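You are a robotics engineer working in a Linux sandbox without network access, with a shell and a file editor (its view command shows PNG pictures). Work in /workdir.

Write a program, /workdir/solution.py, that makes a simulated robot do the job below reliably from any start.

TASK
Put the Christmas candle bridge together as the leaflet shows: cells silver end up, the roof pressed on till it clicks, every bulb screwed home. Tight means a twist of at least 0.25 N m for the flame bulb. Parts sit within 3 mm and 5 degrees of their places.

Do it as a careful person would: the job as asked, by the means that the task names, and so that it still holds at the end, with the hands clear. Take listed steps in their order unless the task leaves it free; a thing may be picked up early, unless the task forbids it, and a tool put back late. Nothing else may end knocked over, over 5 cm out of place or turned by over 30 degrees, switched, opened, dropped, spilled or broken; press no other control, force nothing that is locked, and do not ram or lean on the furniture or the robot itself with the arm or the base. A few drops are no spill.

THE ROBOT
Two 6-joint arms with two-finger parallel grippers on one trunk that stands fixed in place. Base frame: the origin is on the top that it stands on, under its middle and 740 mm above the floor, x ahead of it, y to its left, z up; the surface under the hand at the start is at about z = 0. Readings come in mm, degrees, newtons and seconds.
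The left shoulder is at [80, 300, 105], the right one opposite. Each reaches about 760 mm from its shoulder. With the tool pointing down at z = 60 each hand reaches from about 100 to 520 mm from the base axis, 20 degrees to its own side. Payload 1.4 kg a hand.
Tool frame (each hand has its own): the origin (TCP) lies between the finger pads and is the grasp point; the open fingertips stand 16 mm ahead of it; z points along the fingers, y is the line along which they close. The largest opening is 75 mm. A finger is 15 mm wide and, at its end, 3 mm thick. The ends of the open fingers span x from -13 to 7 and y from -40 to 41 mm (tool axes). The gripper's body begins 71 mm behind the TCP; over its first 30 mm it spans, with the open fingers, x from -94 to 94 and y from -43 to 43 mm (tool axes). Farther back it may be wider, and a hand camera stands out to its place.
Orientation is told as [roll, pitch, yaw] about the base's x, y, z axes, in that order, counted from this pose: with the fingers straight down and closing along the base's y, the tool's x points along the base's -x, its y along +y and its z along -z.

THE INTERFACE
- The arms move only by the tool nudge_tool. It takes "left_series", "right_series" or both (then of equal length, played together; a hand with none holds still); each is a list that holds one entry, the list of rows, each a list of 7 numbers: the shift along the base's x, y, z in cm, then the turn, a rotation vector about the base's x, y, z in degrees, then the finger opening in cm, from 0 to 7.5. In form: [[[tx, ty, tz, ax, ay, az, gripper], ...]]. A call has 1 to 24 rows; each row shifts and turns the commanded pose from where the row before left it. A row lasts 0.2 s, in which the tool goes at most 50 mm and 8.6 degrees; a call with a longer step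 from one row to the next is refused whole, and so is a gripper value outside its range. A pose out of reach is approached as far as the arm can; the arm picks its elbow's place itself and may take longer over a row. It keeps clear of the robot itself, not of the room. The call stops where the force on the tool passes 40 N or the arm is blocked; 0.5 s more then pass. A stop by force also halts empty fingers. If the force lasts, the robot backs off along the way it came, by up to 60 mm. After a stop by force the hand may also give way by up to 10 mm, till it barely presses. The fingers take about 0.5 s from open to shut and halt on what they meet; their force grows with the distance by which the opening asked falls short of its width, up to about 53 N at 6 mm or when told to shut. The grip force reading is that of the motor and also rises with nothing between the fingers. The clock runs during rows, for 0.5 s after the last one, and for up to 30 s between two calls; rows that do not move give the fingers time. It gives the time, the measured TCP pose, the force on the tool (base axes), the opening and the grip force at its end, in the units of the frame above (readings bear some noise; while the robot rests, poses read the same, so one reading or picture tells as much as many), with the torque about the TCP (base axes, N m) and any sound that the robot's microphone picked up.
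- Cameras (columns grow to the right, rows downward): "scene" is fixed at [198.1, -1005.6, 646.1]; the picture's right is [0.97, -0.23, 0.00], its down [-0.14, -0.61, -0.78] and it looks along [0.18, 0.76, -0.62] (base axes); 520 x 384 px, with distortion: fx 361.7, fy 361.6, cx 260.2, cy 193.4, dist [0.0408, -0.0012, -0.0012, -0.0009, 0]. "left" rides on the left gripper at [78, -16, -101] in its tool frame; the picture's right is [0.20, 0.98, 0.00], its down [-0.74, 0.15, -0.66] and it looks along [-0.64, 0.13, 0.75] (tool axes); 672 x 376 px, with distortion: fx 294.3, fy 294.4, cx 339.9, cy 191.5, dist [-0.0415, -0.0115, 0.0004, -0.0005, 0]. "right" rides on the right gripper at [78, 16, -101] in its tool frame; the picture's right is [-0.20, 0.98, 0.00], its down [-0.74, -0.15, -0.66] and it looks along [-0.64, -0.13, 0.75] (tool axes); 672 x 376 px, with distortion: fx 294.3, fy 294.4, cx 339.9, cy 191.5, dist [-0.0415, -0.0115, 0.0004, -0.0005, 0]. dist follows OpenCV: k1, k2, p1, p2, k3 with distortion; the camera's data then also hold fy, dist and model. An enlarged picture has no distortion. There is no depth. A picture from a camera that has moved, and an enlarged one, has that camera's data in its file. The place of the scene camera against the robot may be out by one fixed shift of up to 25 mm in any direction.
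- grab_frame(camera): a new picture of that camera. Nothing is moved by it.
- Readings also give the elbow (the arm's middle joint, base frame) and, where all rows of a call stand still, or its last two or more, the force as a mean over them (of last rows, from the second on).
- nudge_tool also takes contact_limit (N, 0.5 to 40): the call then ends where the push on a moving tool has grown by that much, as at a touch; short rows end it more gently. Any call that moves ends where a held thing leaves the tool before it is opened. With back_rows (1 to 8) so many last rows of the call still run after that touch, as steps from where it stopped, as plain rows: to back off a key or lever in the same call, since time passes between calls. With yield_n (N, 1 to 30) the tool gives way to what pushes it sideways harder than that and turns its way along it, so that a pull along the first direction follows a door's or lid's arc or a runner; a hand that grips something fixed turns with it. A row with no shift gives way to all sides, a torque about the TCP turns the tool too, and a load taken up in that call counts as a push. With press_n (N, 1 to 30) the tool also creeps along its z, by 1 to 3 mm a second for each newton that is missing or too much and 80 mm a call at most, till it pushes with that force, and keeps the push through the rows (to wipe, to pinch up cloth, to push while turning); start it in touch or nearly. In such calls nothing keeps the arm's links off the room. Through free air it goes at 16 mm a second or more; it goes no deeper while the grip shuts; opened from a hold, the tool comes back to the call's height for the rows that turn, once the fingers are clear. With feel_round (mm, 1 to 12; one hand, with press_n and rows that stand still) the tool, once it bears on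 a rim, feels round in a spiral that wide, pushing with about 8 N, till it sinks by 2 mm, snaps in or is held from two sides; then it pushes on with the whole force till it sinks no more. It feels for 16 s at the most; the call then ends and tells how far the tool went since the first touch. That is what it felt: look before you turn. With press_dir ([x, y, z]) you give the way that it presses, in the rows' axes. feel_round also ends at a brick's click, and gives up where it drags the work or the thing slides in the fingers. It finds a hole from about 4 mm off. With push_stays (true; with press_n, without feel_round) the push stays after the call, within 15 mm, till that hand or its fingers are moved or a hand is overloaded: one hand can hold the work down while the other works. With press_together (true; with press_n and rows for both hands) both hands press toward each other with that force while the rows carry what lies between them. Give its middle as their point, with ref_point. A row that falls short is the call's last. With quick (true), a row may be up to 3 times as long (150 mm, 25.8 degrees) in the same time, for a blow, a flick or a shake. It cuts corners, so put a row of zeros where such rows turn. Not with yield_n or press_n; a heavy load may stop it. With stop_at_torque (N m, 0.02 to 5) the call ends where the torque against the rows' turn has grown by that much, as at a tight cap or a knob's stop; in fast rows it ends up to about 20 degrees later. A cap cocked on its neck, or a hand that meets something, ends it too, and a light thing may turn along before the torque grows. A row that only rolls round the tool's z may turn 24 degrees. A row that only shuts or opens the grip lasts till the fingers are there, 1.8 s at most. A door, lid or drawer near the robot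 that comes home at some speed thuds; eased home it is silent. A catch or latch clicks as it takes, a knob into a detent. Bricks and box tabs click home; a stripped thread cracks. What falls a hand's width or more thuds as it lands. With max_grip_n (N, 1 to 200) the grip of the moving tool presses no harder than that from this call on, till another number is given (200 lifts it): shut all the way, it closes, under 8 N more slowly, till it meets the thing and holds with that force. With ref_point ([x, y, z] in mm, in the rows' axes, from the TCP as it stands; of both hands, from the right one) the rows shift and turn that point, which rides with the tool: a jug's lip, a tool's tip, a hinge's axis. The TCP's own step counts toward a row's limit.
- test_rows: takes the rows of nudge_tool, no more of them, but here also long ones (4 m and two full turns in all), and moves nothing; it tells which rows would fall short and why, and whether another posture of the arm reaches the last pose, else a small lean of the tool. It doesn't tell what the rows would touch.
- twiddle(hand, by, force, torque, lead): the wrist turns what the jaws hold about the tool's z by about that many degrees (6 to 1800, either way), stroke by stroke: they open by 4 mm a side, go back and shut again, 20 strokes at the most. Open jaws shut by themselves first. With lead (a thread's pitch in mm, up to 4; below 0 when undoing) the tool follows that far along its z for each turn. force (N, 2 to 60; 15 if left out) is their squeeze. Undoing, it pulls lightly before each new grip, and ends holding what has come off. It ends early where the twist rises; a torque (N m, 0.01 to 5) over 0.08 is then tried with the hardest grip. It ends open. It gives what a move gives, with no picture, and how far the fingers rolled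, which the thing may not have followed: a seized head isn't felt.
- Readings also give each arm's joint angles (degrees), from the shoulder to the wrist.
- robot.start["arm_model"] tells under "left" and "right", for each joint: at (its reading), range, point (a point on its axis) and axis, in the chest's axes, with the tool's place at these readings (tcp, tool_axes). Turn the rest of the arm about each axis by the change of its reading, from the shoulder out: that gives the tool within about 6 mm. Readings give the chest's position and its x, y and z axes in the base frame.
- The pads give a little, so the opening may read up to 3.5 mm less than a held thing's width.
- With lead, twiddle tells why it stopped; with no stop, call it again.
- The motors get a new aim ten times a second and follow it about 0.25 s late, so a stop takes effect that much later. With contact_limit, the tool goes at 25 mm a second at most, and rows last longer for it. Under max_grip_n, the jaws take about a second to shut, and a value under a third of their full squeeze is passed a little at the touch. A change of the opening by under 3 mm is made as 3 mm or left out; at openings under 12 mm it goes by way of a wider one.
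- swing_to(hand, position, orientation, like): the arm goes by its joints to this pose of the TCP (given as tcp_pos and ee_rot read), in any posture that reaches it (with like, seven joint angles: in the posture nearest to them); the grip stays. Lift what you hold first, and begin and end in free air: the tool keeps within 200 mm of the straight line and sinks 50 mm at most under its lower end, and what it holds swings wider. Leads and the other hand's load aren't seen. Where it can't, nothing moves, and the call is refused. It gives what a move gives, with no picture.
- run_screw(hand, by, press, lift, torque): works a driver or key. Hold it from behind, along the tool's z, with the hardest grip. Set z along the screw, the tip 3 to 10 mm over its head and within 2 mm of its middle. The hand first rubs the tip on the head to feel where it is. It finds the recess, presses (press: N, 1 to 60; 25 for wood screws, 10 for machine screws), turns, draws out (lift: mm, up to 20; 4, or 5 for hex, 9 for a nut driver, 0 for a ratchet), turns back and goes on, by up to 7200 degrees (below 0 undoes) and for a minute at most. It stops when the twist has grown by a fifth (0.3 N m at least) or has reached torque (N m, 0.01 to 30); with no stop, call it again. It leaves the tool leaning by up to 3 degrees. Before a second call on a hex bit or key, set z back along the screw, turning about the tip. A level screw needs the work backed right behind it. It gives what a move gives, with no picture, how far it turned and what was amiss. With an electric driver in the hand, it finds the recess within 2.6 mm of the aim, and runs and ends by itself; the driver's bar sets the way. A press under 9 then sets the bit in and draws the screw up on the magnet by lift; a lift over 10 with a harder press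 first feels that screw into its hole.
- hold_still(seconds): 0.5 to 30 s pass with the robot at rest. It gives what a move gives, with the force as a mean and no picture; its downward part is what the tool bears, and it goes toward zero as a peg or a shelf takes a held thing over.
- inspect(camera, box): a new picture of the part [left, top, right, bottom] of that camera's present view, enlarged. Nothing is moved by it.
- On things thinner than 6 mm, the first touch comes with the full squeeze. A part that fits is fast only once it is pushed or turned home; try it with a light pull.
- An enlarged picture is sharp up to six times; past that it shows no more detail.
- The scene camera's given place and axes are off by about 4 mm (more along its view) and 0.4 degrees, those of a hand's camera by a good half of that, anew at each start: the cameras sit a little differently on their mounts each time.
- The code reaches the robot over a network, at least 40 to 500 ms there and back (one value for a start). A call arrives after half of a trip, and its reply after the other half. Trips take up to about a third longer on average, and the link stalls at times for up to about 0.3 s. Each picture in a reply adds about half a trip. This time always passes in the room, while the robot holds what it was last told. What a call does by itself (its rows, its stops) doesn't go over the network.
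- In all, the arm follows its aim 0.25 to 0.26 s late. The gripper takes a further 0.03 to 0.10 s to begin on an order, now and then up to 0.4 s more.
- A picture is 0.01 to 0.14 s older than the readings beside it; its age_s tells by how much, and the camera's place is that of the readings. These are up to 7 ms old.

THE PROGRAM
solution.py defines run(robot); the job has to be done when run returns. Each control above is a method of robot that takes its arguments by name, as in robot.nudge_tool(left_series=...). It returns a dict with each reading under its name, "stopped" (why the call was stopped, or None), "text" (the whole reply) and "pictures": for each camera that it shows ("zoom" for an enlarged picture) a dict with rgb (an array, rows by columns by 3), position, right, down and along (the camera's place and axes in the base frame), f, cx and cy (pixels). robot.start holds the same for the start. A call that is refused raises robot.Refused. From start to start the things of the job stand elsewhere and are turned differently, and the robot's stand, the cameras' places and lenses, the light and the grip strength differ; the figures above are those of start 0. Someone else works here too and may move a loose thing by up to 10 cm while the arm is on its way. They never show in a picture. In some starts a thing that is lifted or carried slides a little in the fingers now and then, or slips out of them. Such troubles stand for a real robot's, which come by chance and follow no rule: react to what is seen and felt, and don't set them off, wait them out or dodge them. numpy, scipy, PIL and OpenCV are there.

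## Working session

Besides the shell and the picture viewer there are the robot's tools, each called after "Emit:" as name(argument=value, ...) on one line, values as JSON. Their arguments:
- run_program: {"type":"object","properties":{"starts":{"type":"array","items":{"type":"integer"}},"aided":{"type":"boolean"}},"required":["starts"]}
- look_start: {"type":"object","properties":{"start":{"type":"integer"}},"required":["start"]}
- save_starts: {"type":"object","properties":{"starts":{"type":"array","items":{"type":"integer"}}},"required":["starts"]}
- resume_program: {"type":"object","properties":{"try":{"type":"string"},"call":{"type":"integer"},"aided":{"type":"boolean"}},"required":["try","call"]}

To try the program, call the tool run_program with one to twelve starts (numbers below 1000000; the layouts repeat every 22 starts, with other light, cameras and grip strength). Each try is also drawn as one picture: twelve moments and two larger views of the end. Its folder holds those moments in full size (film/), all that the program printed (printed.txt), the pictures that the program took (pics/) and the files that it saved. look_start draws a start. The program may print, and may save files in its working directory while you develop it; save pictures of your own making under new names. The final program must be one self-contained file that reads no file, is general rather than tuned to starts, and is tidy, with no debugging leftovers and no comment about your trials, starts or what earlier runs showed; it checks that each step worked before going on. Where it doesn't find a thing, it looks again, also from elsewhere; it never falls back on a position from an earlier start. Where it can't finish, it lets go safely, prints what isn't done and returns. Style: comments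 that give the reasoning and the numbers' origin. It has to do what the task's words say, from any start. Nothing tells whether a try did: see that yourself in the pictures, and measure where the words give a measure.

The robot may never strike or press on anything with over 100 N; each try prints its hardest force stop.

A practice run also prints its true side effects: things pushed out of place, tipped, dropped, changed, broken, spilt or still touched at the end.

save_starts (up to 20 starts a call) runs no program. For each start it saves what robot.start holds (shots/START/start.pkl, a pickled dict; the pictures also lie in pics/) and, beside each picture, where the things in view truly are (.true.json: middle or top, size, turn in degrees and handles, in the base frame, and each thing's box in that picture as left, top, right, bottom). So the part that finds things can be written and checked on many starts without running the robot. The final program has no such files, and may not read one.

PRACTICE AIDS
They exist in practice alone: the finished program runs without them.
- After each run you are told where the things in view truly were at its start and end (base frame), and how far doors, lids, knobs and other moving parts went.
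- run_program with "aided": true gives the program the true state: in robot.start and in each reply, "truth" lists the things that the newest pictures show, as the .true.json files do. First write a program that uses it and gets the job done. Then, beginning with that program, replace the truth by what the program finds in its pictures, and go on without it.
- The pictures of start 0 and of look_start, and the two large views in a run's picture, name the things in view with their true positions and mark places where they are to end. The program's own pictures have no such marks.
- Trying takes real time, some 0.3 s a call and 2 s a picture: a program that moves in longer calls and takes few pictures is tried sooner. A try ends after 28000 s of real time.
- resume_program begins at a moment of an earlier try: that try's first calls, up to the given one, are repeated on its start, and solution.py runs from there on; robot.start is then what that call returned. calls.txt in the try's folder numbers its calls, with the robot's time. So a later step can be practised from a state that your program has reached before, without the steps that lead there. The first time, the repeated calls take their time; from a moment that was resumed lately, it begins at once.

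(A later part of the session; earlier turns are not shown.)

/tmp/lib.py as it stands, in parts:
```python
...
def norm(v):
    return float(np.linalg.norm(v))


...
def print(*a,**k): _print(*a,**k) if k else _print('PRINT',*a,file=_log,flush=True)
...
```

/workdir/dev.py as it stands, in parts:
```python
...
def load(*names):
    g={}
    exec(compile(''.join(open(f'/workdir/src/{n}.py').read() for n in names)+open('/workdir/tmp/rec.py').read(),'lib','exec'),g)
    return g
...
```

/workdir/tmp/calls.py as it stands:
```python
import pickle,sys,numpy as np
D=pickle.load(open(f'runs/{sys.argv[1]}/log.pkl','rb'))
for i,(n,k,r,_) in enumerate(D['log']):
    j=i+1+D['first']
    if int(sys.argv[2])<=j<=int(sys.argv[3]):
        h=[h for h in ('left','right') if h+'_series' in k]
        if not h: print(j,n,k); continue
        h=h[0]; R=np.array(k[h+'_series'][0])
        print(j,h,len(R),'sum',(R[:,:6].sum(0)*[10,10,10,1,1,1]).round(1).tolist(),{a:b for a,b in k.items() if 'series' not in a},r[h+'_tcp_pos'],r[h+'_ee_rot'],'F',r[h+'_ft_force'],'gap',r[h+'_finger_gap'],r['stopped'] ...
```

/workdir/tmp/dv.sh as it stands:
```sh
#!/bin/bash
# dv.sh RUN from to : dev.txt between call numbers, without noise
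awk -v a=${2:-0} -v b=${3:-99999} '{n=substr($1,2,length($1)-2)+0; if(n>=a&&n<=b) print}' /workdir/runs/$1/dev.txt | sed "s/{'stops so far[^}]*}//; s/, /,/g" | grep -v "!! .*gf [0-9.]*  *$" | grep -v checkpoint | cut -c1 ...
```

View /tmp/a.png

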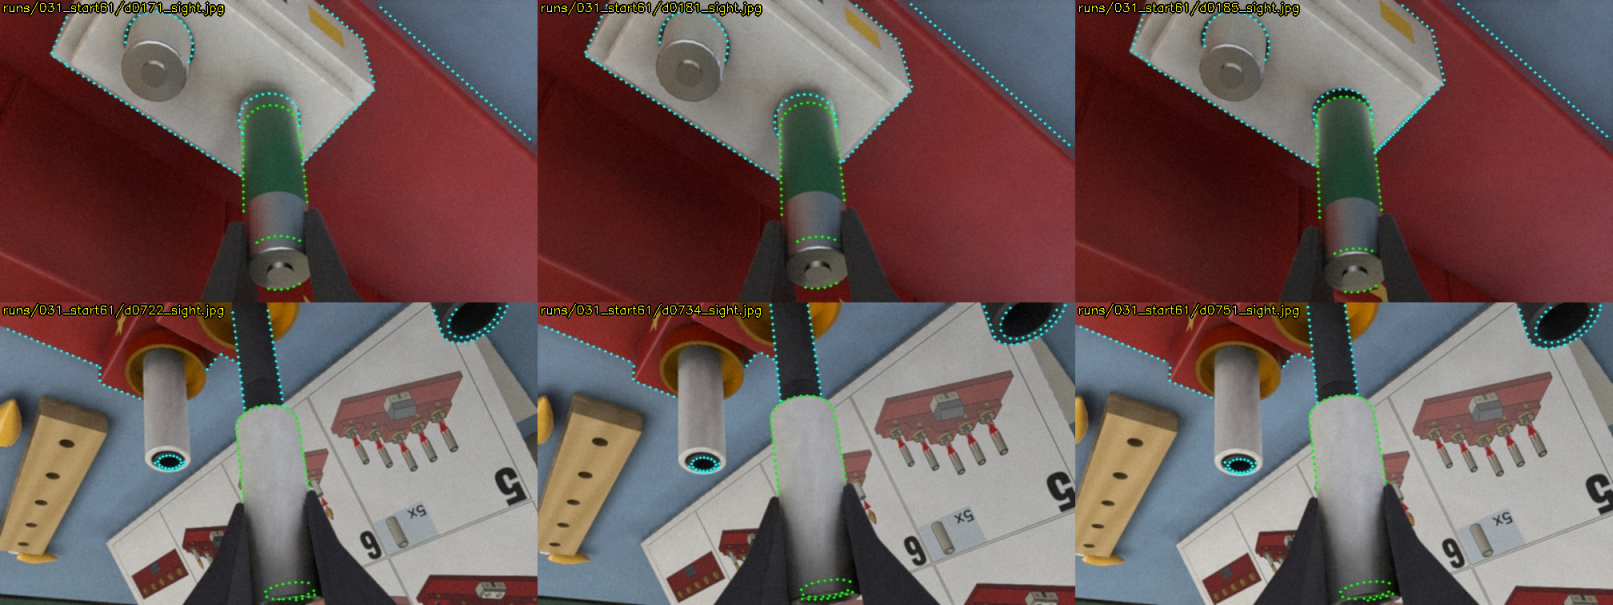

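```bash
cd /workdir; cat src/c_things.py; ls runs/031_start61/pics | sed -n 1,5p; cat tmp/seeat.py; grep -n "^78[5-8]" runs/031_start61/calls.txt | cut -c1-150
```

```text
# ---------------------------------------------------------------- the things (sizes fitted to enlarged pictures, mm)

class Kind:
    """A kind of thing, with its origin in the middle of its foot and z up its axis.

    pieces are what it shows, close what it shows when enlarged, prisms what it takes up, and shade its colour class.
    Each rest is a way that it can lie on the table: a pose, and the turn about the upright after which it looks the
    same again (0: it is round)."""

    def __init__(self, name, count, shade, pieces, prisms, rests, close=None):
        self.name, self.count, self.shade, self.pieces, self.prisms = name, count, shade, pieces, prisms
        self.rests, self.seats = rests, ()
        self.close = self.on_bridge = close or pieces
        self.body = [s for s in pieces if s.colour in (pieces[0].colour, "silver")]
        corners = np.vstack([s.corners for s in pieces])
        self.low, self.high = corners.min(0), corners.max(0)
        self.centre, self.radius = (self.low + self.high) / 2, norm(self.high - self.low) / 2
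        rng, body = np.random.default_rng(0), pieces[0]
        self.face = np.prod(np.sort(np.ptp(body.corners, axis=0))[1:])
        a, b = body.corners[rng.integers(len(body.corners), size=(2, 48))]
        self.inside = body.centre + 0.85 * (a + rng.random((48, 1)) * (b - a) - body.centre)

    def balls_at(self, T):
        """Balls that fill it out when it is carried at the pose T."""
        size = self.high - self.low
        r = size.min() / 2
        counts = np.ceil((size - 2 * r) / r - 0.1).astype(int) + 1
        X = np.stack(np.meshgrid(*map(np.linspace, self.low + r, self.high - r, counts)), -1).reshape(-1, 3)
        if self.rests[0][1] == 0 and size[0] > size[2]:
            X = ring(size[0] / 2 - r, r, 12)
        return np.c_[apply(T, X), np.full(len(X), r * 1.1)]


def lowest(kind, T):
    return min(apply(T, s.corners)[:, 2].min() for s in kind.pieces)


def lying(radius):
    return pose((0, 0, radius), rot(EY * math.pi / 2))


def holder(name, half, height, seats, more, prisms=()):
    lo, hi = (-half[0], -half[1], 0), (*half, height)
    kind = Kind(name, 1, "wood", [block(lo, hi, "wood", 1), *more], [slab(lo, hi), *prisms], [(pose(), math.pi)])
    kind.seats = seats
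    return kind


# The bridge's axes: origin on the table under the middle post, x away from the cottage, y along the row.
STEPS = [np.array([0.0, 72.0 * k, 88.0 - 24.0 * abs(k)]) for k in range(-2, 3)]
POST, PLATE_TOP, EAVES, LIP = 66.0, 17.8, 45.4, 52.0
COTTAGE = np.array([-69.8, 0, 0])
CELL_HOLES = [COTTAGE + (0, y, LIP) for y in (-16, 16)]

RED_PARTS = [block((-97, -189, 1.1), (29, 189, PLATE_TOP), "red", 1.5)] + [
    block((-23.3, y - 35.4, 14), (23.3, y + 35.4, z), "red", 1.5) for _, y, z in STEPS]
WHITE_PARTS = [block(COTTAGE + (-20.8, -33.9, PLATE_TOP), COTTAGE + (20.8, 33.9, EAVES), "white"),
               block(COTTAGE + (-17.4, -30.2, EAVES), COTTAGE + (17.4, 30.2, LIP), "white")]
BRIDGE = Kind("bridge", 1, "red",
              RED_PARTS + WHITE_PARTS + [lathe([(7, 0), (7, POST)], "dark", s) for s in STEPS]
              + [Rim(s + EZ * POST, 5.5, "dark") for s in STEPS] + [Rim(c, 7.6, "dark") for c in CELL_HOLES],
              [slab(s.corners.min(0), s.corners.max(0)) for s in RED_PARTS + WHITE_PARTS]
              + [rod(7, s, s + EZ * POST) for s in STEPS], [(pose(), 2 * math.pi)])

# From afar the sides of a cell's silver end only mirror their surroundings.
CELL_SHAFT, CELL_END = lathe([(6.9, 0), (6.9, 33.4)], "green"), [(6.9, 48.1), (6.4, 48.8)]
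CELL = Kind("cell", 2, "cell", [CELL_SHAFT, lathe([(6.9, 33.4), (6.9, 47.6)]), lathe([(6.9, 47.6), *CELL_END], "silver")],
            [rod(7, (0, 0, 0), (0, 0, 50))], [(pose(), 0), (lying(7), 2 * math.pi)],
            [CELL_SHAFT, lathe([(6.9, 33.4), *CELL_END], "silver")])
ROOF = Kind("roof", 1, "dark",
            [Solid([(x, y, z) for x, z in ((-21.2, 0), (21.2, 0), (-21.2, 24.3), (21.2, 24.3), (0, 40.7))
                    for y in (-34.2, 34.2)], "slate")],
            [slab((-21.2, -34.2, 0), (21.2, 34.2, 29)), slab((-13, -34.2, 0), (13, 34.2, 41))], [(pose(), math.pi)])
DISH_WALL, DISH_MOUTH = [(16, 0), (20.85, 1.9), (20.9, 12)], Rim((0, 0, 12), 19.04, "any")
DISH_RIMS = [Rim((0, 0, 12), 20.9, "yellow"), DISH_MOUTH, Rim((0, 0, 3), 7.78, "any", mouth=DISH_MOUTH)]
DISH = Kind("dish", 5, "warm", [lathe(DISH_WALL, "yellow")], [rod(21, (0, 0, 0), (0, 0, 12))], [(pose(), 0)],
            [lathe(DISH_WALL, "yellow"), *DISH_RIMS])
DISH.on_bridge = [lathe(DISH_WALL), *DISH_RIMS[:2]]  # there its wall mirrors the red
SLEEVE = Kind("sleeve", 5, "white",
              [lathe([(10.85, 0.4), (10.85, 61.6)], "white"), Rim((0, 0, 61.8), 7.7, "dark"), Rim((0, 0, 0.2), 7.7, "dark", -1)],
              [rod(11, (0, 0, 0), (0, 0, 62))], [(pose(), 0), (lying(11), math.pi)])
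GLASS = lathe([(7.1, 9.6), (9.5, 13.8), (10.3, 20), (10.3, 27.7), (7.8, 37.6), (4.9, 45), (1.25, 54)], "yellow")
THREAD = [(2.8, 0.35), (4.26, 2), (4.26, 9.6)]
BULB = Kind("bulb", 5, "warm", [GLASS, lathe(THREAD)],
            [rod(4.5, (0, 0, 0), (0, 0, 54)), rod(10.4, (0, 0, 10), (0, 0, 33)), rod(8.5, (0, 0, 33), (0, 0, 44))],
            [(lying(10.3), 2 * math.pi)], [GLASS, lathe(THREAD, "silver")])
BULB.on_bridge = BULB.pieces
PARTS = (CELL, ROOF, DISH, SLEEVE, BULB)

ROW = 47.8 * np.arange(-2, 3)
HOLDERS = (holder("bulb strip", (22, 119), 17.8, [(BULB, (0, y, 9)) for y in ROW], [Rim((0, y, 17.8), 4.9, "dark") for y in ROW]),
           holder("peg strip", (21.4, 119), 11.8, [(SLEEVE, (0, y, 12)) for y in ROW],
                  [lathe([(6.4, 11.8), (6.4, 33.1)], "wood", (0, y, 0)) for y in ROW], [rod(6.5, (0, y, 0), (0, y, 33.5)) for y in ROW]),
           holder("cell block", (19.9, 42), 22.1, [(CELL, (0, y, 5)) for y in (-21, 21)],
                  [Rim((0, y, 22.1), 7.7, "dark") for y in (-21, 21)]))
BULB_STRIP, PEG_STRIP = HOLDERS[:2]

# The leaflet stands like a tent; its origin is in the middle of the front edge. Sizes include 8 mm to spare.
LEAFLET = Kind("leaflet", 1, "white", [Solid([(x, y, z) for x, z in ((-8, 0), (148, 273), (160, 273), (260, 0))
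                                             for y in (-221, 221)])],
               [(pose((0, 0, 0), rot(EY * 30 * DEG)) @ T, half, r) for T, half, r in [slab((-7, -221, -10), (60, 221, 312))]]
               + [slab((120, -221, 0), (260, 221, 200))], [(pose(), 2 * math.pi)])
TABLE = np.array([(-470, -690), (350, 690)])  # in the bridge's axes; a wall stands behind its far edge

# A finger's sections: z, the x of its two edges, and the y of its two faces counted from the pad.
FINGER = np.array([(16, 6.5, -5.6, -0.1, 2.9), (-10.1, 7, -27.3, 0.5, 6.8), (-53.9, 8, -55.3, 2.8, 24), (-70, 8.4, -72, 2, 24)])
LINK = Kind("stretch of an arm", 0, None, [lathe([(30, -42), (46, -15), (46, 15), (30, 42)])], [], [])
CARRIAGE = [block((-94, -46, -100), (16, 46, -66))]


def fingers(opening):
    pieces = []
    for side in (-1, 1):
        cuts = [[(x, side * (opening / 2 + y), z) for x in (near, far) for y in (inner, outer)]
                for z, near, far, inner, outer in FINGER]
        pieces += [Solid(cuts[0] + cuts[1], "dark"), Solid(cuts[1] + cuts[2] + cuts[3], "dark")]
    return pieces
000_left.json
000_left.png
000_right.json
000_right.png
000_scene.json
from rs import *
import glob,json
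def seeat(run,X,n=4,size=120,px=300):
    X=np.array(X,float); L=[]
    for f in sorted(glob.glob(f'runs/{run}/pics/*.json')):
        if 'true' in f or 'scene' in f or 'zoom' in f: continue
        d=json.load(open(f)); R=np.array([d['right'],d['down'],d['along']]); C=R@(X-d['position'])
        if C[2]<50: continue
        u,v=d['f']*C[0]/C[2]+d['cx'],d['f']*C[1]/C[2]+d['cy']
        if 40<u<632 and 40<v<300: L.append((norm(C),f,u,v,d['f']/C[2]))
    ims=[]
    for dist,f,u,v,s in sorted(L)[:n]:
        k=px/2/(size*s); ims.append(cv2.warpAffine(cv2.imread(f[:-5]+'.png'),np.array([[k,0,px/2-k*u],[0,k,px/2-k*v]]),(px,px),flags=cv2.INTER_CUBIC))
    return ims
if __name__=='__main__':
    ims=[]
    for run,X in eval(sys.argv[1]): ims+=seeat(run,X)
    sheet(ims,'tmp/a.png',4,1)
785:785 1068.5 s grab_frame
786:786 1068.9 s inspect
787:787 1070.5 s nudge_tool
788:788 1070.7 s inspect
```

```bash
cd /workdir; sed -n 1,290p src/b_track.py
```

```text
# ---------------------------------------------------------------- shapes

class Solid:
    """A convex piece of a thing: corners for its outline, faces for what it hides."""

    def __init__(self, corners, colour=None, coarse=None):
        self.corners, self.colour = np.array(corners, float), colour
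        faces = ConvexHull(self.corners if coarse is None else coarse).equations
        self.faces = np.unique(faces.round(4), axis=0)
        self.centre = (self.corners.min(0) + self.corners.max(0)) / 2
        self.radius = np.linalg.norm(self.corners - self.centre, axis=1).max()

    def entry(self, eye, rays):
        """After how many of its own lengths each ray from the eye enters this solid; infinite if it passes by."""
        rate, room = rays @ self.faces[:, :3].T, -(self.faces[:, :3] @ eye + self.faces[:, 3])
        t = room / np.where(np.abs(rate) < 1e-9, 1e-9, rate)
        enter, leave = np.where(rate < 0, t, 0).max(1), np.where(rate >= 0, t, np.inf).min(1)
        return np.where(enter < leave, enter, np.inf)

    def hides(self, eye, X):
        """Which points lie behind this solid by more than 1 mm, seen from the eye."""
        return self.entry(eye, X - eye) < 1 - 1.0 / np.linalg.norm(X - eye, axis=1)

    def distance(self, X):
        """A lower bound of the points' distance from the solid; below zero inside."""
        return (X @ self.faces[:, :3].T + self.faces[:, 3]).max(-1)


class Rim:
    """A round edge, seen from the side that `facing` points to along z; if it lies in a hollow, through that one's `mouth`."""

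    def __init__(self, centre, radius, colour, facing=1, mouth=None):
        self.centre, self.radius, self.colour, self.facing = np.array(centre, float), radius, colour, facing
        self.corners, self.mouth = ring(radius, 0, 48) + centre, mouth

    def frames(self, eye, X):
        """Which of the points are seen through this rim."""
        through = X + (eye - X) * (self.centre[2] - X[:, 2:]) / (eye[2] - X[:, 2:])
        return np.linalg.norm(through - self.centre, axis=1) < self.radius - 0.7


def slab(lo, hi):
    """A box to keep clear of: its pose, half sizes and the radius of its upright edges."""
    lo, hi = np.array(lo, float), np.array(hi, float)
    return pose((lo + hi) / 2), (hi - lo) / 2 - (2, 2, 0), 2.0


def rod(radius, a, b):
    a, b = np.array(a, float), np.array(b, float)
    return pose((a + b) / 2, turn_between(EZ, b - a)), EZ * norm(b - a) / 2, radius


def ring(radius, z, n):
    a = np.arange(n) * 2 * math.pi / n
    return np.c_[radius * np.cos(a), radius * np.sin(a), np.full(n, float(z))]


def lathe(profile, colour=None, at=(0, 0, 0)):
    """A turned solid from (radius, z) pairs."""
    fine, coarse = (np.vstack([ring(r, z, n) for r, z in profile]) + at for n in (40, 12))
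    return Solid(fine, colour, coarse)


def block(lo, hi, colour=None, bevel=0.0):
    lo, hi = np.array(lo, float), np.array(hi, float)
    signs = np.array([[i, j, k] for i in (-1, 1) for j in (-1, 1) for k in (-1, 1)])
    sharp = (lo + hi) / 2 + signs * (hi - lo) / 2
    if not bevel:
        return Solid(sharp, colour)
    fan = np.array([unit([i, j, k]) for i in (0, 1) for j in (0, 1) for k in (0, 1) if i + j + k])
    return Solid(np.vstack([c + bevel * s * (fan - 1) for c, s in zip(sharp, signs)]), colour, sharp)


# ---------------------------------------------------------------- pictures

def feature(rgb, colour):
    """A measure that is higher on a thing of this colour than on what surrounds it; ratios, so light matters little."""
    r, g, b = rgb[..., 0] + 4, rgb[..., 1] + 4, rgb[..., 2] + 4
    if colour == "any":
        return 0 * r
    if colour == "red":
        return np.clip((1 - np.maximum(g, b) / r - 0.3) / 0.3, 0, 1)
    if colour in ("dark", "slate"):
        return -np.log(np.maximum(np.maximum(r, g), b))
    if colour == "white":
        return np.log(np.minimum(np.minimum(r, g), b)) - 3 * np.clip(b / r - 1, 0, 0.3)
    if colour == "yellow":
        return np.clip((1 - b / g - 0.05) / 0.6, -0.2, 1)
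    if colour == "wood":
        return np.clip((1 - b / g + 0.15) / 0.45, 0, 1)
    if colour == "green":
        return np.clip(1 - r / g, -0.8, 0.5) - np.log(b)  # a cell's shiny edges mirror the table, but darker
    return 0.7 * np.log(g) - np.clip(np.log(b / r) / 0.35, 0, 1)


HAND_FOCUS, TABLE_BLUE = 294.3, np.array([107.0, 130.0, 151.0])


def balance(data):
    """Gains that take out a camera's cast and brightness; the bluest fifth of what is not dark is the table."""
    rgb = data["rgb"][::3, ::3].reshape(-1, 3) + 1.0
    rgb = rgb[rgb[:, 1] > 60]
    blue = np.log(rgb[:, 2] / rgb[:, 0])
    return TABLE_BLUE / np.median(rgb[np.abs(blue - np.percentile(blue, 85)) < 0.07], 0)


class Picture:
    """An undistorted picture; T is the camera's pose (right, down, along) as well as it is known."""
    maps = {}

    def __init__(self, data, gains=(1, 1, 1)):
        rgb = np.ascontiguousarray(data["rgb"])
        self.h, self.w = rgb.shape[:2]
        self.f, self.c = float(data["f"]), np.array([data["cx"], data["cy"]], float)
        if "dist" in data:
            key = (self.w, self.f, *self.c, *data["dist"])
            if key not in self.maps:
                K, flat = ([[self.f, 0, self.c[0]], [0, fy, self.c[1]], [0, 0, 1]] for fy in (data["fy"], self.f))
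                self.maps[key] = cv2.initUndistortRectifyMap(np.array(K), np.array(data["dist"], float), None,
                                                             np.array(flat), (self.w, self.h), cv2.CV_32FC1)
            rgb = cv2.remap(rgb, *self.maps[key], cv2.INTER_CUBIC, borderMode=cv2.BORDER_REPLICATE)
            self.c -= 0.64  # so that whole and enlarged pictures of one view lie on each other
        self.rgb, self.enlarged = rgb * np.array(gains, np.float32), "dist" not in data
        u, _, v = np.linalg.svd(np.array([data["right"], data["down"], data["along"]], float).T)
        self.given = pose(data["position"], u @ v)
        self.T = self.given
        self.covered = np.zeros((self.h, self.w), np.uint8)

    def pixels(self, C):
        return self.c + self.f * C[..., :2] / np.maximum(C[..., 2:], 1.0)

    def project(self, X):
        return self.pixels(apply(inv(self.T), X))

    def scale(self, X):
        """Pixels to a millimetre at the point X."""
        return self.f / max((X - self.T[:3, 3]) @ self.T[:3, 2], 0.5 * norm(X - self.T[:3, 3]), 1.0)

    def window(self, uv, half, scale):
        """A square part of this view to draw in, and the affine map that leads there."""
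        view, corner = copy.copy(self), np.round(uv - half)
        view.f, view.c = self.f * scale, (self.c - corner) * scale
        view.w = view.h = int(2 * half * scale) + 1
        return view, np.c_[np.eye(2), -corner] * scale

    def rays(self, uv):
        d = (np.asarray(uv, float) - self.c) / self.f
        return np.concatenate([d, np.ones_like(d[..., :1])], -1) @ self.T[:3, :3].T

    def on_level(self, uv, z):
        d = self.rays(uv)
        return self.T[:3, 3] + d * (z - self.T[2, 3]) / np.minimum(d[..., 2:], -1e-3)

    def shows(self, uv, border=3):
        """Which pixels lie in the picture and are not covered by the hand's own fingers."""
        u, v = np.round(uv[..., 0]).astype(int), np.round(uv[..., 1]).astype(int)
        ok = (u >= border) & (v >= border) & (u < self.w - border) & (v < self.h - border)
        return ok & (self.covered[np.clip(v, 0, self.h - 1), np.clip(u, 0, self.w - 1)] == 0)

    def outline(self, corners, T):
        """The outline of a convex solid at pose T, as points in the camera's axes; None if it is out of sight."""
        C = apply(inv(self.T) @ T, corners)
        near = 0.3 * np.linalg.norm(C, axis=1).min() + 1
        front = C[:, 2] > near
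        if front.sum() < 3:
            return None
        if not front.all():
            a, b = C[front][::1 + front.sum() // 30, None], C[~front][None, ::1 + (~front).sum() // 30]
            cut = a + (b - a) * (a[..., 2:] - near) / (a[..., 2:] - b[..., 2:])
            C = np.vstack([C[front], cut.reshape(-1, 3)])
        uv = self.pixels(C)
        if (uv.max(0) < 0).any() or (uv.min(0) > (self.w, self.h)).any():
            return None
        return C[cv2.convexHull(uv.astype(np.float32), returnPoints=False).ravel()]

    def paint(self, mask, solids, T, value=1, margin=0):
        for s in solids:
            C = self.outline(s.corners, T) if isinstance(s, Solid) else None
            if C is not None:
                uv = self.pixels(C).clip(-8e3, 8e3) + margin
                cv2.fillConvexPoly(mask, np.round(uv * 8).astype(np.int32), value, shift=3)
        return mask

    def blank(self):
        return np.zeros((self.h, self.w), np.uint8)

    def grown(self, mask, by):
        """The mask made wider by so many pixels of a whole picture, or narrower if that is below zero."""
        kernel = cv2.getStructuringElement(cv2.MORPH_ELLIPSE, (2 * round(abs(by) * self.f / HAND_FOCUS) + 1,) * 2)
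        return (cv2.dilate if by > 0 else cv2.erode)(mask.astype(np.uint8), kernel)

    def shades(self):
        """Which pixels have the colour of each kind of thing, after the table's blue was balanced to TABLE_BLUE."""
        r, g, b = np.moveaxis(cv2.GaussianBlur(self.rgb, (0, 0), 0.7) + 4, -1, 0)
        red = np.maximum(g, b) < 0.62 * r
        green = (r + b < 1.76 * g) & (r < 0.8 * g) & (b < 1.08 * g)
        gold = (b < 0.56 * g) & ~red & (r > 0.85 * g)
        wood = (b < 0.82 * g) & ~gold & ~red & (r > g)
        return dict(red=red, green=green, gold=gold, wood=wood, warm=gold | wood | (red & (b < 0.6 * g)),
                    cell=green | ((b > 0.72 * r) & (b < 1.2 * r) & (g > 72)),
                    table=(b > 1.25 * r) & ~green & (g > 60), white=(b > 0.87 * r) & (b < 1.17 * r) & (g > 72),
                    dark=(b > r) & (b < 1.32 * r) & (g < 105))


# ---------------------------------------------------------------- fitting a model's edges to pictures

def edge_points(pic, pieces, T, others, spacing):
    """Points (thing's axes), outward normals (picture) and colours of the edges that the camera can see."""
    to_thing = inv(T) @ pic.T
    eye = to_thing[:3, 3]
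    found, polygons = [], {}
    for k, s in enumerate(pieces):
        if isinstance(s, Rim) and s.facing * unit(eye - s.centre)[2] < 0.25:
            continue
        C = pic.outline(s.corners, T) if s.colour else None
        if C is None or len(C) < 3:
            continue
        uv = pic.pixels(C)
        if isinstance(s, Solid):
            polygons[k] = uv
        side = np.roll(uv, -1, 0) - uv
        length = np.linalg.norm(side, axis=1) + 1e-9
        ends = np.cumsum(length)
        at = np.arange(spacing / 2, ends[-1], min(spacing, ends[-1] / 16))
        i = np.searchsorted(ends, at)
        j = (i + 1) % len(C)
        t = (1 - (ends[i] - at) / length[i])[:, None]
        t = t * C[i, 2:] / (t * C[i, 2:] + (1 - t) * C[j, 2:])
        P, n = C[i] + t * (C[j] - C[i]), np.c_[side[i, 1], -side[i, 0]] / length[i, None]
        p = pic.pixels(P)
        ok = pic.shows(p + 2 * n) & pic.shows(p - 2 * n)
        found.append((apply(to_thing, P[ok]), p[ok], n[ok], np.full(ok.sum(), k)))
    if not found:
        return np.zeros((0, 3)), np.zeros((0, 2)), np.zeros((0, 2)), np.zeros(0, int)
    X, uv, n, owner = (np.concatenate(a) for a in zip(*found))
    keep = np.ones(len(X), bool)
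    # An outline in front of another piece of its own colour does not show.
    for colour in {pieces[k].colour for k in polygons}:
        same = [k for k in polygons if pieces[k].colour == colour]
        if len(same) > 1:
            mask = pic.blank()
            for k in same:
                cv2.fillConvexPoly(mask, np.round(polygons[k].clip(-8e3, 8e3) * 8).astype(np.int32), 1, shift=3)
            u, v = np.round(uv + 2.5 * n).astype(int).clip(0, (pic.w - 1, pic.h - 1)).T
            keep &= ~(np.isin(owner, same) & (mask[v, u] > 0))
    sunk = [k for k, s in enumerate(pieces) if isinstance(s, Rim) and s.mouth]
    for k in sunk:
        keep[owner == k] &= pieces[k].mouth.frames(eye, X[owner == k])
    for solids, S in [(pieces, T), *others]:
        M = inv(S) @ T
        e, Y = apply(M, eye), apply(M, X)
        rays = (Y - e) / np.linalg.norm(Y - e, axis=1)[:, None]
        for k, s in enumerate(solids):
            if isinstance(s, Solid):
                d = s.centre - e
                near = keep & (d @ d - (rays @ d) ** 2 < s.radius ** 2)
                if solids is pieces:
                    near &= ~np.isin(owner, sunk + [k])
                if near.any():
                    keep[near] = ~s.hides(e, Y[near])
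    return X[keep], uv[keep], n[keep], owner[keep]


def find_edges(pic, uv, n, colours, reach):
    """For each point, how far along its normal the colour's edge lies, and whether one was found."""
    steps = np.arange(-reach - 3, reach + 4)
    at = (uv[:, None] + steps[None, :, None] * n[:, None]).astype(np.float32)
    along = np.c_[-n[:, 1], n[:, 0]].astype(np.float32)[:, None]
    rgb = sum(cv2.remap(pic.rgb, at + k * along, None, cv2.INTER_LINEAR, borderMode=cv2.BORDER_REPLICATE)
              for k in (-1, 0, 1)) / 3
    F = np.zeros(rgb.shape[:2], np.float32)
    for colour in set(colours):
        rows = colours == colour
        F[rows] = feature(rgb[rows], colour)

    def drop(values):
        return (values[:, 1:-5] + values[:, 2:-4] - values[:, 4:-2] - values[:, 5:-1]) / 2

    fall = np.minimum(drop(F), 0.9) + 0.05 * (F[:, 2:-4] - F[:, 4:-2])
    # From close by any sharp step will do for an edge; so too for the roof, which may be lighter than its own shadow.
    if pic.enlarged or "slate" in colours:
        change = np.linalg.norm(drop(np.log(rgb + 4)), axis=-1)
        fall = np.maximum(fall, np.minimum(2.2 * change, 0.17 + 0.3 * change))
    fall = fall * pic.shows(at[:, 5:-1]) * pic.shows(at[:, 1:-5])
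    best = np.argmax(fall * (1 - 0.5 * (steps[3:-3] / (reach + 1)) ** 2), 1)
    rows = np.arange(len(uv))
    # The share of the inner colour in the pixels across the edge places it to a fraction of a pixel.
```

```bash
cd /workdir; sed -n 290,335p src/b_track.py; ls runs/031_start61/pics | awk -F_ '{print $1}' | sort -u | wc -l; ls runs/031_start61/pics | grep -E "^078[4-9]|^78[4-9]"; ls runs/031_start61/pics | tail -3; cat tmp/rec.py
```

```text
    # The share of the inner colour in the pixels across the edge places it to a fraction of a pixel.
    window = rgb[rows[:, None], best[:, None] + np.arange(7)]
    inner, outer = window[:, :2].mean(1), window[:, 5:].mean(1)
    step = inner - outer
    share = np.einsum("nkc,nc->nk", window[:, 1:6] - outer[:, None], step) / ((step * step).sum(1)[:, None] + 1e-3)
    good = (fall[rows, best] > 0.17) & (np.linalg.norm(step, axis=1) > 7)
    return best - reach - 2.5 + share.clip(-0.1, 1.1).sum(1), good


class Fit:
    """A fitted pose: info is the inverse covariance of (shift, turn about the thing's origin) in base axes."""

    def __init__(self, T, info, hits, total):
        self.T, self.info, self.hits, self.total = T, info, hits, total
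        self.share = hits / max(total, 1)


def fit_edges(views, pieces, T, doubt, reaches, begin=None):
    """Move a model until its edges lie on those in the pictures.

    views holds (picture, what else stands in it); doubt is the covariance of the pose given; reaches are the search
    widths, from coarse to fine. Their unit is a pixel, or 0.2 mm if that is more: the models are no better."""
    start, prior, T = T, np.linalg.inv(doubt), T if begin is None else begin
    names = np.array([str(s.colour) for s in pieces])
    info, hits, total = np.zeros((6, 6)), 0, 0
    for reach in reaches:
        J, miss, total = [], [], 0
        for pic, others in views:
            grain = max(1.0, 0.2 * pic.scale(T[:3, 3]))
            X, uv, n, owner = edge_points(pic, pieces, T, others, 4 * grain)
            total += len(X)
            if len(X) == 0:
                continue
            d, good = find_edges(pic, uv, n, names[owner], round(reach * grain))
            arm = X[good] @ T[:3, :3].T
            C = apply(inv(pic.T), arm + T[:3, 3])
            g = np.c_[n[good], -(n[good] * C[:, :2]).sum(1) / C[:, 2]] * pic.f / C[:, 2:] @ pic.T[:3, :3].T
            J.append(np.c_[g / grain, cross(arm, g) / grain, np.ones(len(g))])
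            miss.append(d[good] / grain)
        if sum(len(m) for m in miss) < 6:
            return Fit(T, np.zeros((6, 6)), 0, total)
        J, miss = np.vstack(J), np.concatenate(miss)
        away = gap(start, T)
        move = np.zeros(7)
        for scale in np.geomspace(reach, max(0.2 * reach, 0.7), 5):
            r = miss - J @ move
456
784_zoom.json
784_zoom.png
788_zoom.json
788_zoom.png
998_right.png
999_zoom.json
999_zoom.png

# ---- development only: records every call with its reply
import pickle, time, traceback
class Recorder:
    def __init__(s, robot): s.robot=robot; s.start=robot.start; s.Refused=robot.Refused; s.log=[]; s.truth={}; s.take(robot.start)
    def take(s,r):
        for t in r.get('truth',[]): s.truth[t['name'],tuple(t['centre'])]=t
    def __getattr__(s,name):
        def f(**k):
            r=getattr(s.robot,name)(**k); s.take(r); s.log.append((name,k,{**{a:b for a,b in r.items() if a!='truth'},'pictures':{c:{a:b for a,b in p.items() if a!='rgb'} for c,p in r.get('pictures',{}).items()}},s.state() if r.get('pictures') else None)); return r
        return f
    def state(s): return None
    def save(s,**k): pickle.dump(dict(**k,first=s.__dict__.get('first',0),start=s.start,log=s.log,truth=s.truth),open('log.pkl','wb'))
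class _P(pickle.Pickler):
    def persistent_id(s,o):
        if isinstance(o,Kind): return ('kind',o.name)
        if isinstance(o,Recorder) or type(o).__name__=='Dummy': return ('robot',)
        if isinstance(o,type) and globals().get(o.__name__) is o: return ('class',o.__name__)
        if 'Hold' in globals() and isinstance(o,Hold): return ('hold',)+[(k.name,i) for k in HOLDS for i,h in enumerate(HOLDS[k]) if h is o][0]
        if 'Goal' in globals() and isinstance(o,Goal): return ('goal',o.name)
def dump_state(c,path):
    album,c.album=c.album,[]; shots=c.__dict__.pop('shots',None); per,c.perches=c.perches,{h:p[:1500].astype(np.float32) for h,p in c.perches.items()}
    with open(path,'wb') as f: _P(f).dump(c)
    c.album=album; c.perches=per
    if shots: c.shots=shots
def load_state(path,robot,cls=None):
    kinds={k.name:k for k in PARTS+HOLDERS+(BRIDGE,LEAFLET)}
    class U(pickle.Unpickler):
        def persistent_load(s,p):
            return {'kind':lambda:kinds[p[1]],'robot':lambda:robot,'class':lambda:globals()[p[1]],'hold':lambda:HOLDS[kinds[p[1]]][p[2]],'goal':lambda:[g for g in GOALS if g.name==p[1]][0]}[p[0]]()
    c=U(open(path,'rb')).load()
    if cls: c.__class__=cls
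    c.perches={h:p.astype(float) for h,p in c.perches.items()}
    return c
```

```bash
cd /workdir; ./py tmp/seeat.py "[('031_start61',(107,-35,11))]" >/dev/null; cp tmp/a.png /tmp/a1.png; ./py - <<'E'
import json,glob,numpy as np
for f in sorted(glob.glob('runs/031_start61/pics/*_zoom.json'),key=lambda f:int(f.split('/')[-1].split('_')[0])):
    d=json.load(open(f)); p=np.array(d['position'])
    if np.linalg.norm(p[:2]-(94,-33))<90: print(f,p.round())
E
W=150 tmp/dv.sh 031_start61 95 126
```

```text
runs/031_start61/pics/621_zoom.json [ 114. -104.  122.]
runs/031_start61/pics/623_zoom.json [ 116. -105.   97.]
runs/031_start61/pics/628_zoom.json [ 118. -102.  127.]
runs/031_start61/pics/842_zoom.json [102. -20. 183.]
runs/031_start61/pics/844_zoom.json [102. -19. 155.]
runs/031_start61/pics/933_zoom.json [ 88. -15. 186.]
runs/031_start61/pics/935_zoom.json [ 88. -16. 158.]
runs/031_start61/pics/939_zoom.json [ 89. -12. 186.]
[96]   sight [-0.3,-0.2,3.0] tilt [-0.7,-0.3] 83/86 227/265 
[98]   sight [0.3,-0.2,3.4] tilt [-0.8,-0.3] 78/84 227/269 
[99]   swing [0.6,-0.3,-0.7] tilt [-0.2,-0.2] F[-0.6,0.3,0.7] M[-0.04,0.03,0.01] gap 12.9 gf 23.2  
[100]   swing [-0.1,-0.3,-2.9] tilt [0.3,-0.1] F[-0.7,0.8,1.6] M[-0.07,0.03,-0.01] gap 12.9 gf 22.8  
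[101]   swing [-0.4,-0.5,-5.0] tilt [0.5,-0.0] F[1.0,0.7,0.8] M[-0.04,0.0,-0.03] gap 12.9 gf 23.0  
[102]   sight [-0.9,-0.9,-4.9] tilt [0.7,-0.1] 50/55 154/214 
[103]   press 8 (16,) 29.5 [-1.2,0.4,-34.4] tilt [0.8,-0.5] F[-1.1,-0.1,6.5] M[-0.04,0.03,0.0] gap 12.9 gf 22.9  
[104]   sight [-1.2,-0.2,-33.9] tilt [0.9,-0.5] 11/14 190/201 
[107]   examine cell 1 62/73 280/297 [-0.1,-0.2,1.0] [-0.7,0.2] bridge [-0.7,1.8,0.1]
[107] == cell 2
[107] choose cell 2 1 cost 1.3 
[107] take cell right [513.0,-189.0,0.0] tilt 0 lean 15 w 14
[117]   taken [-0.4,0.4,1.0,-0.4,-0.9,0.2] 114/122 F[-6.1,-1.0,-1.7] M[0.03,-0.03,-0.01] gap 12.9 gf 22.4  
[117] thread cell 2 lean 14
[120]   sight [0.7,1.6,10.3] tilt [-0.0,0.0] 89/105 228/294 
[122]   sight [0.5,1.5,7.6] tilt [-1.3,-0.6] 78/110 229/286 
[124]   sight [0.9,-0.1,4.9] tilt [-0.8,-0.5] 88/109 221/282 
[125]   swing [-0.1,-0.9,-2.0] tilt [0.5,0.1] F[-0.2,0.2,0.9] M[-0.08,0.04,-0.03] gap 12.9 gf 22.7  
[126]   swing [-0.2,-1.0,-5.4] tilt [1.0,0.3] F[-2.5,0.6,-1.0] M[-0.04,0.02,-0.01] gap 12.9 gf 22.2  
```

```bash
cd /workdir; R=runs/031_start61; python3 tools.py /tmp/a.png 3 0.8 $R/pics/842_zoom.png $R/pics/844_zoom.png $R/d0117_held.jpg $R/d0124_sight.jpg $R/d0127_sight.jpg $R/d0129_sight.jpg;  W=150 tmp/dv.sh 031_start61 126 140
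```

```text
[126]   swing [-0.2,-1.0,-5.4] tilt [1.0,0.3] F[-2.5,0.6,-1.0] M[-0.04,0.02,-0.01] gap 12.9 gf 22.2  
[127]   SLID [-7.5,-0.9,-3.2,2.1,-15.2,-0.4]
[127]   sight [4.9,3.9,-0.4] tilt [-10.3,-10.0] 63/80 221/288 
[128]   swing [6.7,4.5,9.9] tilt [-12.2,-10.6] F[2.8,0.9,1.1] M[-0.03,0.01,-0.02] gap 12.9 gf 22.7  
[129]   sight [5.9,3.9,8.1] tilt [-9.5,-8.5] 79/89 240/310 
[131]   sight [1.2,0.7,7.6] tilt [-1.0,-0.3] 81/100 239/299 
[133]   sight [0.1,0.1,4.5] tilt [0.0,0.5] 84/101 236/301 
[135]   sight [-0.0,0.1,3.1] tilt [0.3,0.7] 81/98 259/302 
[136]   swing [0.6,0.3,1.2] tilt [0.9,1.2] F[-1.0,-0.4,11.9] M[0.11,0.05,0.0] gap 12.9 gf 22.0  
[137]   sight [1.5,1.4,1.6] tilt [-0.6,-0.6] 86/101 241/306 
[138]   swing [1.5,1.3,4.4] tilt [-0.9,-0.7] F[4.1,1.4,0.6] M[0.01,0.0,-0.04] gap 12.9 gf 22.5  
[139]   sight [1.0,0.6,4.0] tilt [-0.6,-0.4] 80/96 252/301 
```

View /tmp/a.png

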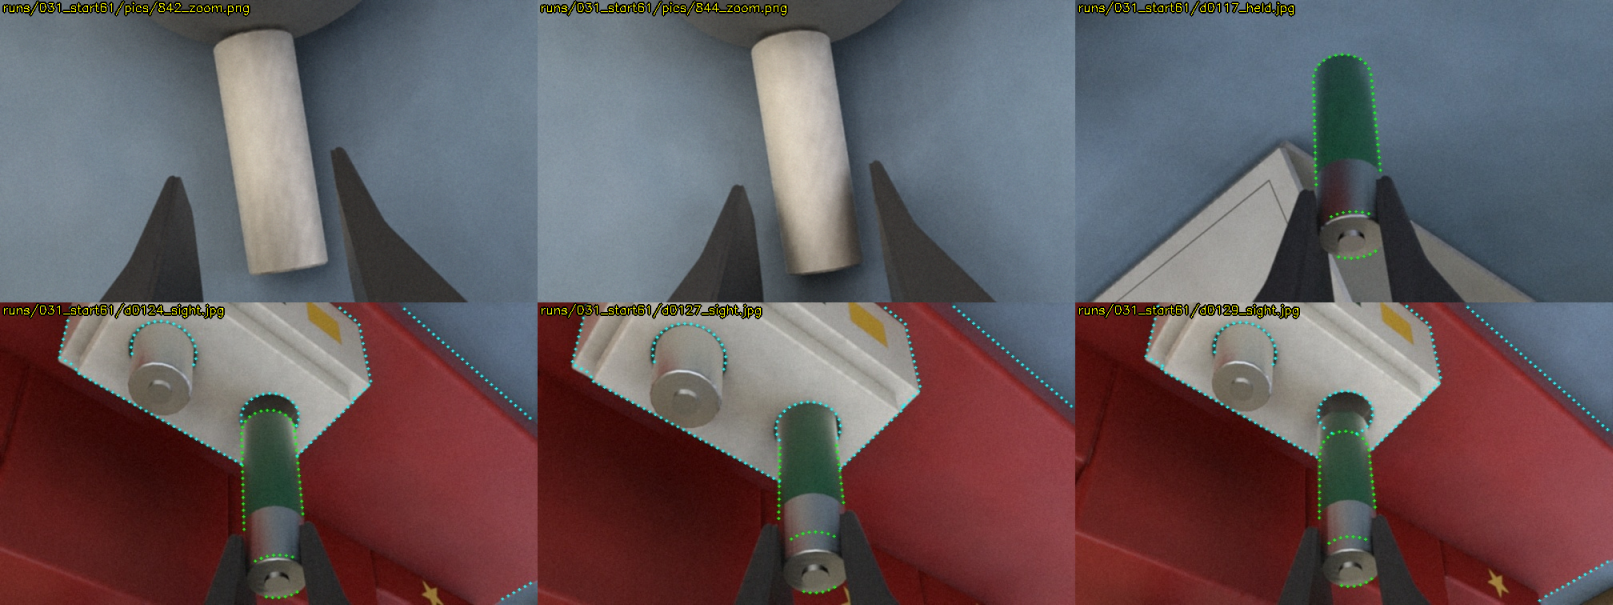

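```bash
cd /workdir; W=140 tmp/dv.sh 031_start56 762 815 | grep -v swing; echo; W=170 tmp/dv.sh 031_start56 1025 1110; echo;  W=170 tmp/dv.sh 031_start55 925 940; W=170 tmp/dv.sh 031_start55 1060 1075;  W=170 tmp/dv.sh 031_start50 150 162
```

```text
[763]   sight [1.4,-1.1,4.7] tilt [-0.2,0.4] 53/58 0/0 
[765]   sight [0.5,0.2,3.4] tilt [0.1,0.2] 53/56 0/0 
[769]   sight [1.9,0.2,-1.3] tilt [-0.0,0.3] 43/47 0/0 
[771]   sight [0.6,0.1,5.5] tilt [-0.3,0.4] 51/60 0/0 
[773]   sight [-0.3,0.1,2.6] tilt [0.2,0.2] 52/58 0/0 
[775]   sight [-0.2,-0.1,2.4] tilt [0.4,0.1] 51/57 0/0 
[777]   sight [0.2,-0.4,3.7] tilt [0.2,0.2] 52/58 0/0 
[781]   sight [3.3,-1.1,-1.2] tilt [0.2,0.2] 42/48 0/0 
[783]   sight [1.1,-0.9,4.4] tilt [-0.0,0.3] 51/58 0/0 
[785]   sight [-0.1,0.2,4.3] tilt [0.1,0.2] 54/60 0/0 
[789]   sight [2.3,-0.4,-1.1] tilt [-0.0,0.1] 41/48 0/0 
[791]   sight [-0.3,-0.1,8.0] tilt [-0.6,0.5] 53/63 0/0 
[793]   sight [-1.0,0.2,4.2] tilt [0.2,0.3] 54/58 0/0 
[795]   sight [-1.7,0.5,2.2] tilt [0.6,0.1] 53/58 0/0 
[797]   sight [-1.4,-0.9,2.6] tilt [0.6,-0.0] 52/59 0/0 
[801]   sight [-0.6,-1.8,-2.6] tilt [1.1,-0.2] 44/51 0/0 
[803]   sight [-1.7,-1.7,5.3] tilt [0.1,0.3] 58/65 0/0 
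[805]   sight [1.1,-0.1,3.9] tilt [0.3,0.2] 53/58 0/0 
[807]   sight [1.1,0.7,4.1] tilt [0.4,0.2] 50/57 0/0 
[811]   sight [3.9,0.5,-1.0] tilt [0.2,0.1] 41/44 0/0 
[813]   sight [1.3,0.8,3.6] tilt [-0.0,0.2] 52/57 0/0 
[813] TROUBLE the bulb does not go in ['achieve','attempt','thread']
[814] lay [256.0,-113.0,18.0]

[1026]   examine bulb 5 113/113 26/36 [-0.2,-0.4,0.0] [1.1,0.9] bridge [1.2,-2.4,0.1]
[1028] == bulb 2
[1028] choose bulb 2 3 cost 3.3 
[1028] take bulb right [457.0,-455.0,11.0] tilt 90 lean 95 w 20.6
[1031]   peer failed 56/143
[1033]   peer failed 60/134
[1040] TROUBLE the bulb does not sit in the fingers as it should ['attempt','fetch','take']
[1041] lay [256.0,-559.0,19.0]
[1046]   press 3 (20,) 20.7  F[0.3,0.6,0.7] M[0.03,0.01,-0.01] gap 19.9 gf 17.8  
[1049] search (array([ 481.11426475,-455.86678618,  56.35571949]),) {'least': 1,'most': 6}
[1052] searched cell:0 roof:0 dish:0 sleeve:0 bulb:3 bulb strip:1 peg strip:1 cell block:1
[1052] == bulb 2
[1052] choose bulb 2 3 cost 2.7 
[1052] take bulb right [250.0,-537.0,10.0] tilt 90 lean 80 w 20.6
[1056]   peer failed 56/153
[1058]   peer failed 70/150
[1062] TROUBLE the bulb does not sit in the fingers as it should ['attempt','fetch','take']
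[1063] lay [196.0,-653.0,19.0]
[1068]   press 3 (20,) 21.1  F[1.1,2.2,1.7] M[0.02,0.0,-0.03] gap 20.0 gf 16.4  
[1071] search (array([ 253.49315381,-563.67406355,  53.41461124]),) {'least': 1,'most': 6}
[1074] searched cell:0 roof:0 dish:0 sleeve:0 bulb:3 bulb strip:1 peg strip:1 cell block:1
[1074] == bulb 2
[1074] choose bulb 2 3 cost 2.6 
[1074] take bulb right [177.0,-672.0,10.0] tilt 89 lean 65 w 20.6
[1078]   peer failed 65/162
[1080]   peer failed 74/159
[1087] TROUBLE the bulb does not sit in the fingers as it should ['attempt','fetch','take']
[1088] lay [196.0,-593.0,21.0]
[1094]   press 3 (20,) 21.9  F[-0.7,1.1,2.8] M[-0.01,0.05,0.0] gap 19.8 gf 15.6  
[1097] search (array([ 198.046085  ,-651.1037503 ,  55.83098769]),) {'least': 1,'most': 6}
[1103] searched cell:0 roof:0 dish:0 sleeve:0 bulb:3 bulb strip:1 peg strip:1 cell block:1
[1103] == bulb 2
[1103] choose bulb 2 3 cost 0.1 
[1103] take bulb right [179.0,-604.0,10.0] tilt 90 lean 55 w 20.6

[925]   taken [-1.3,-0.1,-0.7,-0.2,-2.7,-0.0] 41/44 F[-0.8,-0.8,-1.9] M[-0.03,-0.03,0.04] gap 19.9 gf 17.6  
[925] lay [189.0,42.0,19.0]
[931]   press 3 (7,) 8.6  F[0.0,-2.4,7.1] M[-0.05,0.05,0.0] gap 19.9 gf 17.5  
[934] choose bulb 4 2 cost 6.3 stations
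[934] take bulb right [163.0,65.0,9.0] tilt 90 lean 55 w 15
[937] TROUBLE the bulb is not where it was ['attempt','fetch','take']
[938] search (array([196.20707978, 28.60712818, 53.95596924]),) {'least': 1,'most': 6}
[940] searched cell:0 roof:0 dish:0 sleeve:0 bulb:2 bulb strip:1 peg strip:1 cell block:1
[940] == bulb 4
[940] choose bulb 4 2 cost 0.1 
[940] take bulb right [174.0,78.0,10.0] tilt 90 lean 55 w 20.6
[1062] choose bulb 3 1 cost 0.0 
[1062] take bulb right [264.0,-61.0,11.0] tilt 88 lean 50 w 20.6
[1070] TROUBLE the right hand does not get to its place ['attempt','fetch','take','settle']
[1071] search (array([241.55372111,-40.16116966, 24.55330514]),) {'least': 1,'most': 6}
[1073] searched cell:0 roof:0 dish:0 sleeve:0 bulb:1 bulb strip:1 peg strip:1 cell block:1
[1073] == bulb 3
[1073] choose bulb 3 1 cost 1.6 
[1073] take bulb right [264.0,-61.0,11.0] tilt 90 lean 55 w 20.6
[150]   sight [0.5,0.4,-6.8] tilt [0.1,0.8] 140/149 170/189 
[153]   examine the roof 168/176 247/259 [0.6,0.2,-0.3] [-0.1,0.4] bridge [-0.2,0.3,0.0]
[153] == dish 1
[153] choose dish 1 5 cost 0.8 
[153] take dish right [167.0,62.0,-0.0] tilt 0 lean 15 w 41.8
[156]   peer failed 5/516
[156] TROUBLE the dish is not where it was ['attempt','fetch','take']
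[157] search (array([162.09696968, 59.6869183 , 54.30325684]),) {'least': 1,'most': 6}
```

```bash
cd /workdir; ./py tmp/calls.py 031_start55 1063 1071; ./py tmp/calls.py 031_start55 1074 1082; grep -h -A1 "take .* tilt [89][0-9] lean 50" runs/031*/dev.txt | cut -c1-110 | grep -v "^--"; R=runs/031_start56; python3 tools.py /tmp/a.png 3 0.8 $R/d0775_sight.jpg $R/d0781_sight.jpg $R/d1031_peerfail.jpg $R/d1058_peerfail.jpg $R/d1080_peerfail.jpg runs/031_start50/d0156_peerfail.jpg; W=140 tmp/dv.sh 031_start56 722 752 | grep -v swing
```

```text
1063 right 20 sum [-5.8, 2.9, -3.3, -38.2, -10.2, 95.2] {} [244.9, -33.7, 50.6] [1.7, 35.4, 141.3] F [1.1, -1.6, 1.1] gap 32.9 
1064 grab_frame {'camera': 'right'}
1065 inspect {'camera': 'right', 'box': [228, 108, 457, 236]}
1066 right 5 sum [-0.9, -0.3, -28.7, -1.1, -1.8, -1.4] {} [244.4, -34.6, 22.4] [2.1, 37.3, 140.7] F [0.8, -1.1, 1.6] gap 32.9 
1067 inspect {'camera': 'right', 'box': [199, 98, 472, 250]}
1068 right 5 sum [0.8, 1.0, -5.7, -0.8, 0.2, -0.1] {'yield_n': 30} [245.6, -34.5, 18.4] [2.9, 38.1, 141.3] F [-0.9, -3.4, 4.3] gap 32.5 
1069 right 4 sum [-0.1, 0.9, -2.3, -0.3, 0.1, 0.1] {'yield_n': 30} [246.5, -34.7, 19.7] [2.9, 39.1, 141.3] F [-2.7, -3.1, 7.5] gap 32.5 
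1070 right 4 sum [-1.1, 1.0, -3.7, -0.6, 0.1, 0.3] {'yield_n': 30} [246.1, -34.6, 20.9] [3.3, 40.3, 141.6] F [-2.6, -2.8, 14.8] gap 32.5 
1071 right 4 sum [1.5, -4.5, 47.5, -1.3, -0.8, 0.6] {} [246.2, -35.0, 54.2] [3.7, 39.9, 142.4] F [-0.3, -1.6, -1.9] gap 32.9 
1074 right 8 sum [58.6, -3.2, -127.9, -22.7, -1.8, 3.0] {} [247.8, -34.3, 51.8] [0.9, 32.0, 140.1] F [0.2, -1.9, 0.6] gap 32.9 
1075 grab_frame {'camera': 'right'}
1076 inspect {'camera': 'right', 'box': [229, 105, 458, 233]}
1077 right 5 sum [-1.7, -1.1, -28.1, 0.1, -0.3, -0.7] {} [247.1, -35.1, 23.8] [1.5, 32.6, 140.6] F [-0.5, 0.2, 1.7] gap 32.9 
1078 inspect {'camera': 'right', 'box': [202, 99, 474, 252]}
1079 right 5 sum [-0.5, 1.2, -6.1, -0.9, 0.2, 0.1] {'yield_n': 30} [246.8, -34.0, 17.9] [2.2, 32.9, 141.0] F [-0.4, -4.4, 0.2] gap 32.9 
1080 right 3 sum [0.0, 0.0, 0.0, 0.0, 0.0, 0.0] {'max_grip_n': 20} [246.7, -34.3, 16.8] [2.2, 32.9, 141.0] F [-0.5, -2.7, 0.8] gap 19.9 
1081 right 4 sum [0.6, -1.5, 37.8, 0.1, 0.2, 0.8] {} [247.6, -35.0, 51.4] [1.9, 32.9, 140.9] F [-0.2, 0.4, -2.3] gap 19.9 
1082 inspect {'camera': 'right', 'box': [194, 94, 481, 254]}
[1147] take bulb right [112.0, -8.0, 5.0] tilt 85 lean 50 w 20.6
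[1150] TROUBLE the bulb is not where it was ['attempt', 'fetch', 'take']
[1062] take bulb right [264.0, -61.0, 11.0] tilt 88 lean 50 w 20.6
[1070] TROUBLE the right hand does not get to its place ['attempt', 'fetch', 'take', 'settle']
[783] take sleeve right [107.0, -35.0, 11.0] tilt 91 lean 50 w 21.6
[790] TROUBLE the right hand does not get to its place ['attempt', 'fetch', 'take', 'settle']
[723]   taken [0.7,0.1,-1.8,-0.5,0.8,-0.1] 79/85 F[-0.7,-0.3,-1.8] M[-0.06,0.04,0.03] gap 19.9 gf 16.4  
[723] thread bulb 1 lean 91
[727]   sight [-1.1,1.5,22.9] tilt [1.5,-0.6] 41/47 31/36 
[729]   sight [-1.3,1.5,7.1] tilt [-0.3,0.3] 59/63 0/0 
[731]   sight [-0.3,0.1,2.1] tilt [0.4,0.2] 46/57 0/0 
[735]   sight [1.8,-0.8,-1.3] tilt [0.1,0.2] 42/48 0/0 
[737]   sight [0.6,-1.0,4.7] tilt [-0.5,0.5] 50/58 0/0 
[739]   sight [0.0,-1.0,3.8] tilt [-0.2,0.3] 53/59 0/0 
[741]   sight [-0.5,0.2,3.7] tilt [-0.1,0.3] 49/58 0/0 
[745]   sight [1.5,-0.3,-1.3] tilt [-0.1,0.3] 41/48 0/0 
[747]   sight [0.1,0.3,4.5] tilt [-0.5,0.5] 51/58 0/0 
[749]   sight [-0.8,0.4,3.8] tilt [-0.3,0.4] 53/59 0/0 
[751]   sight [-1.2,0.4,5.4] tilt [-0.4,0.4] 53/60 0/0 
```

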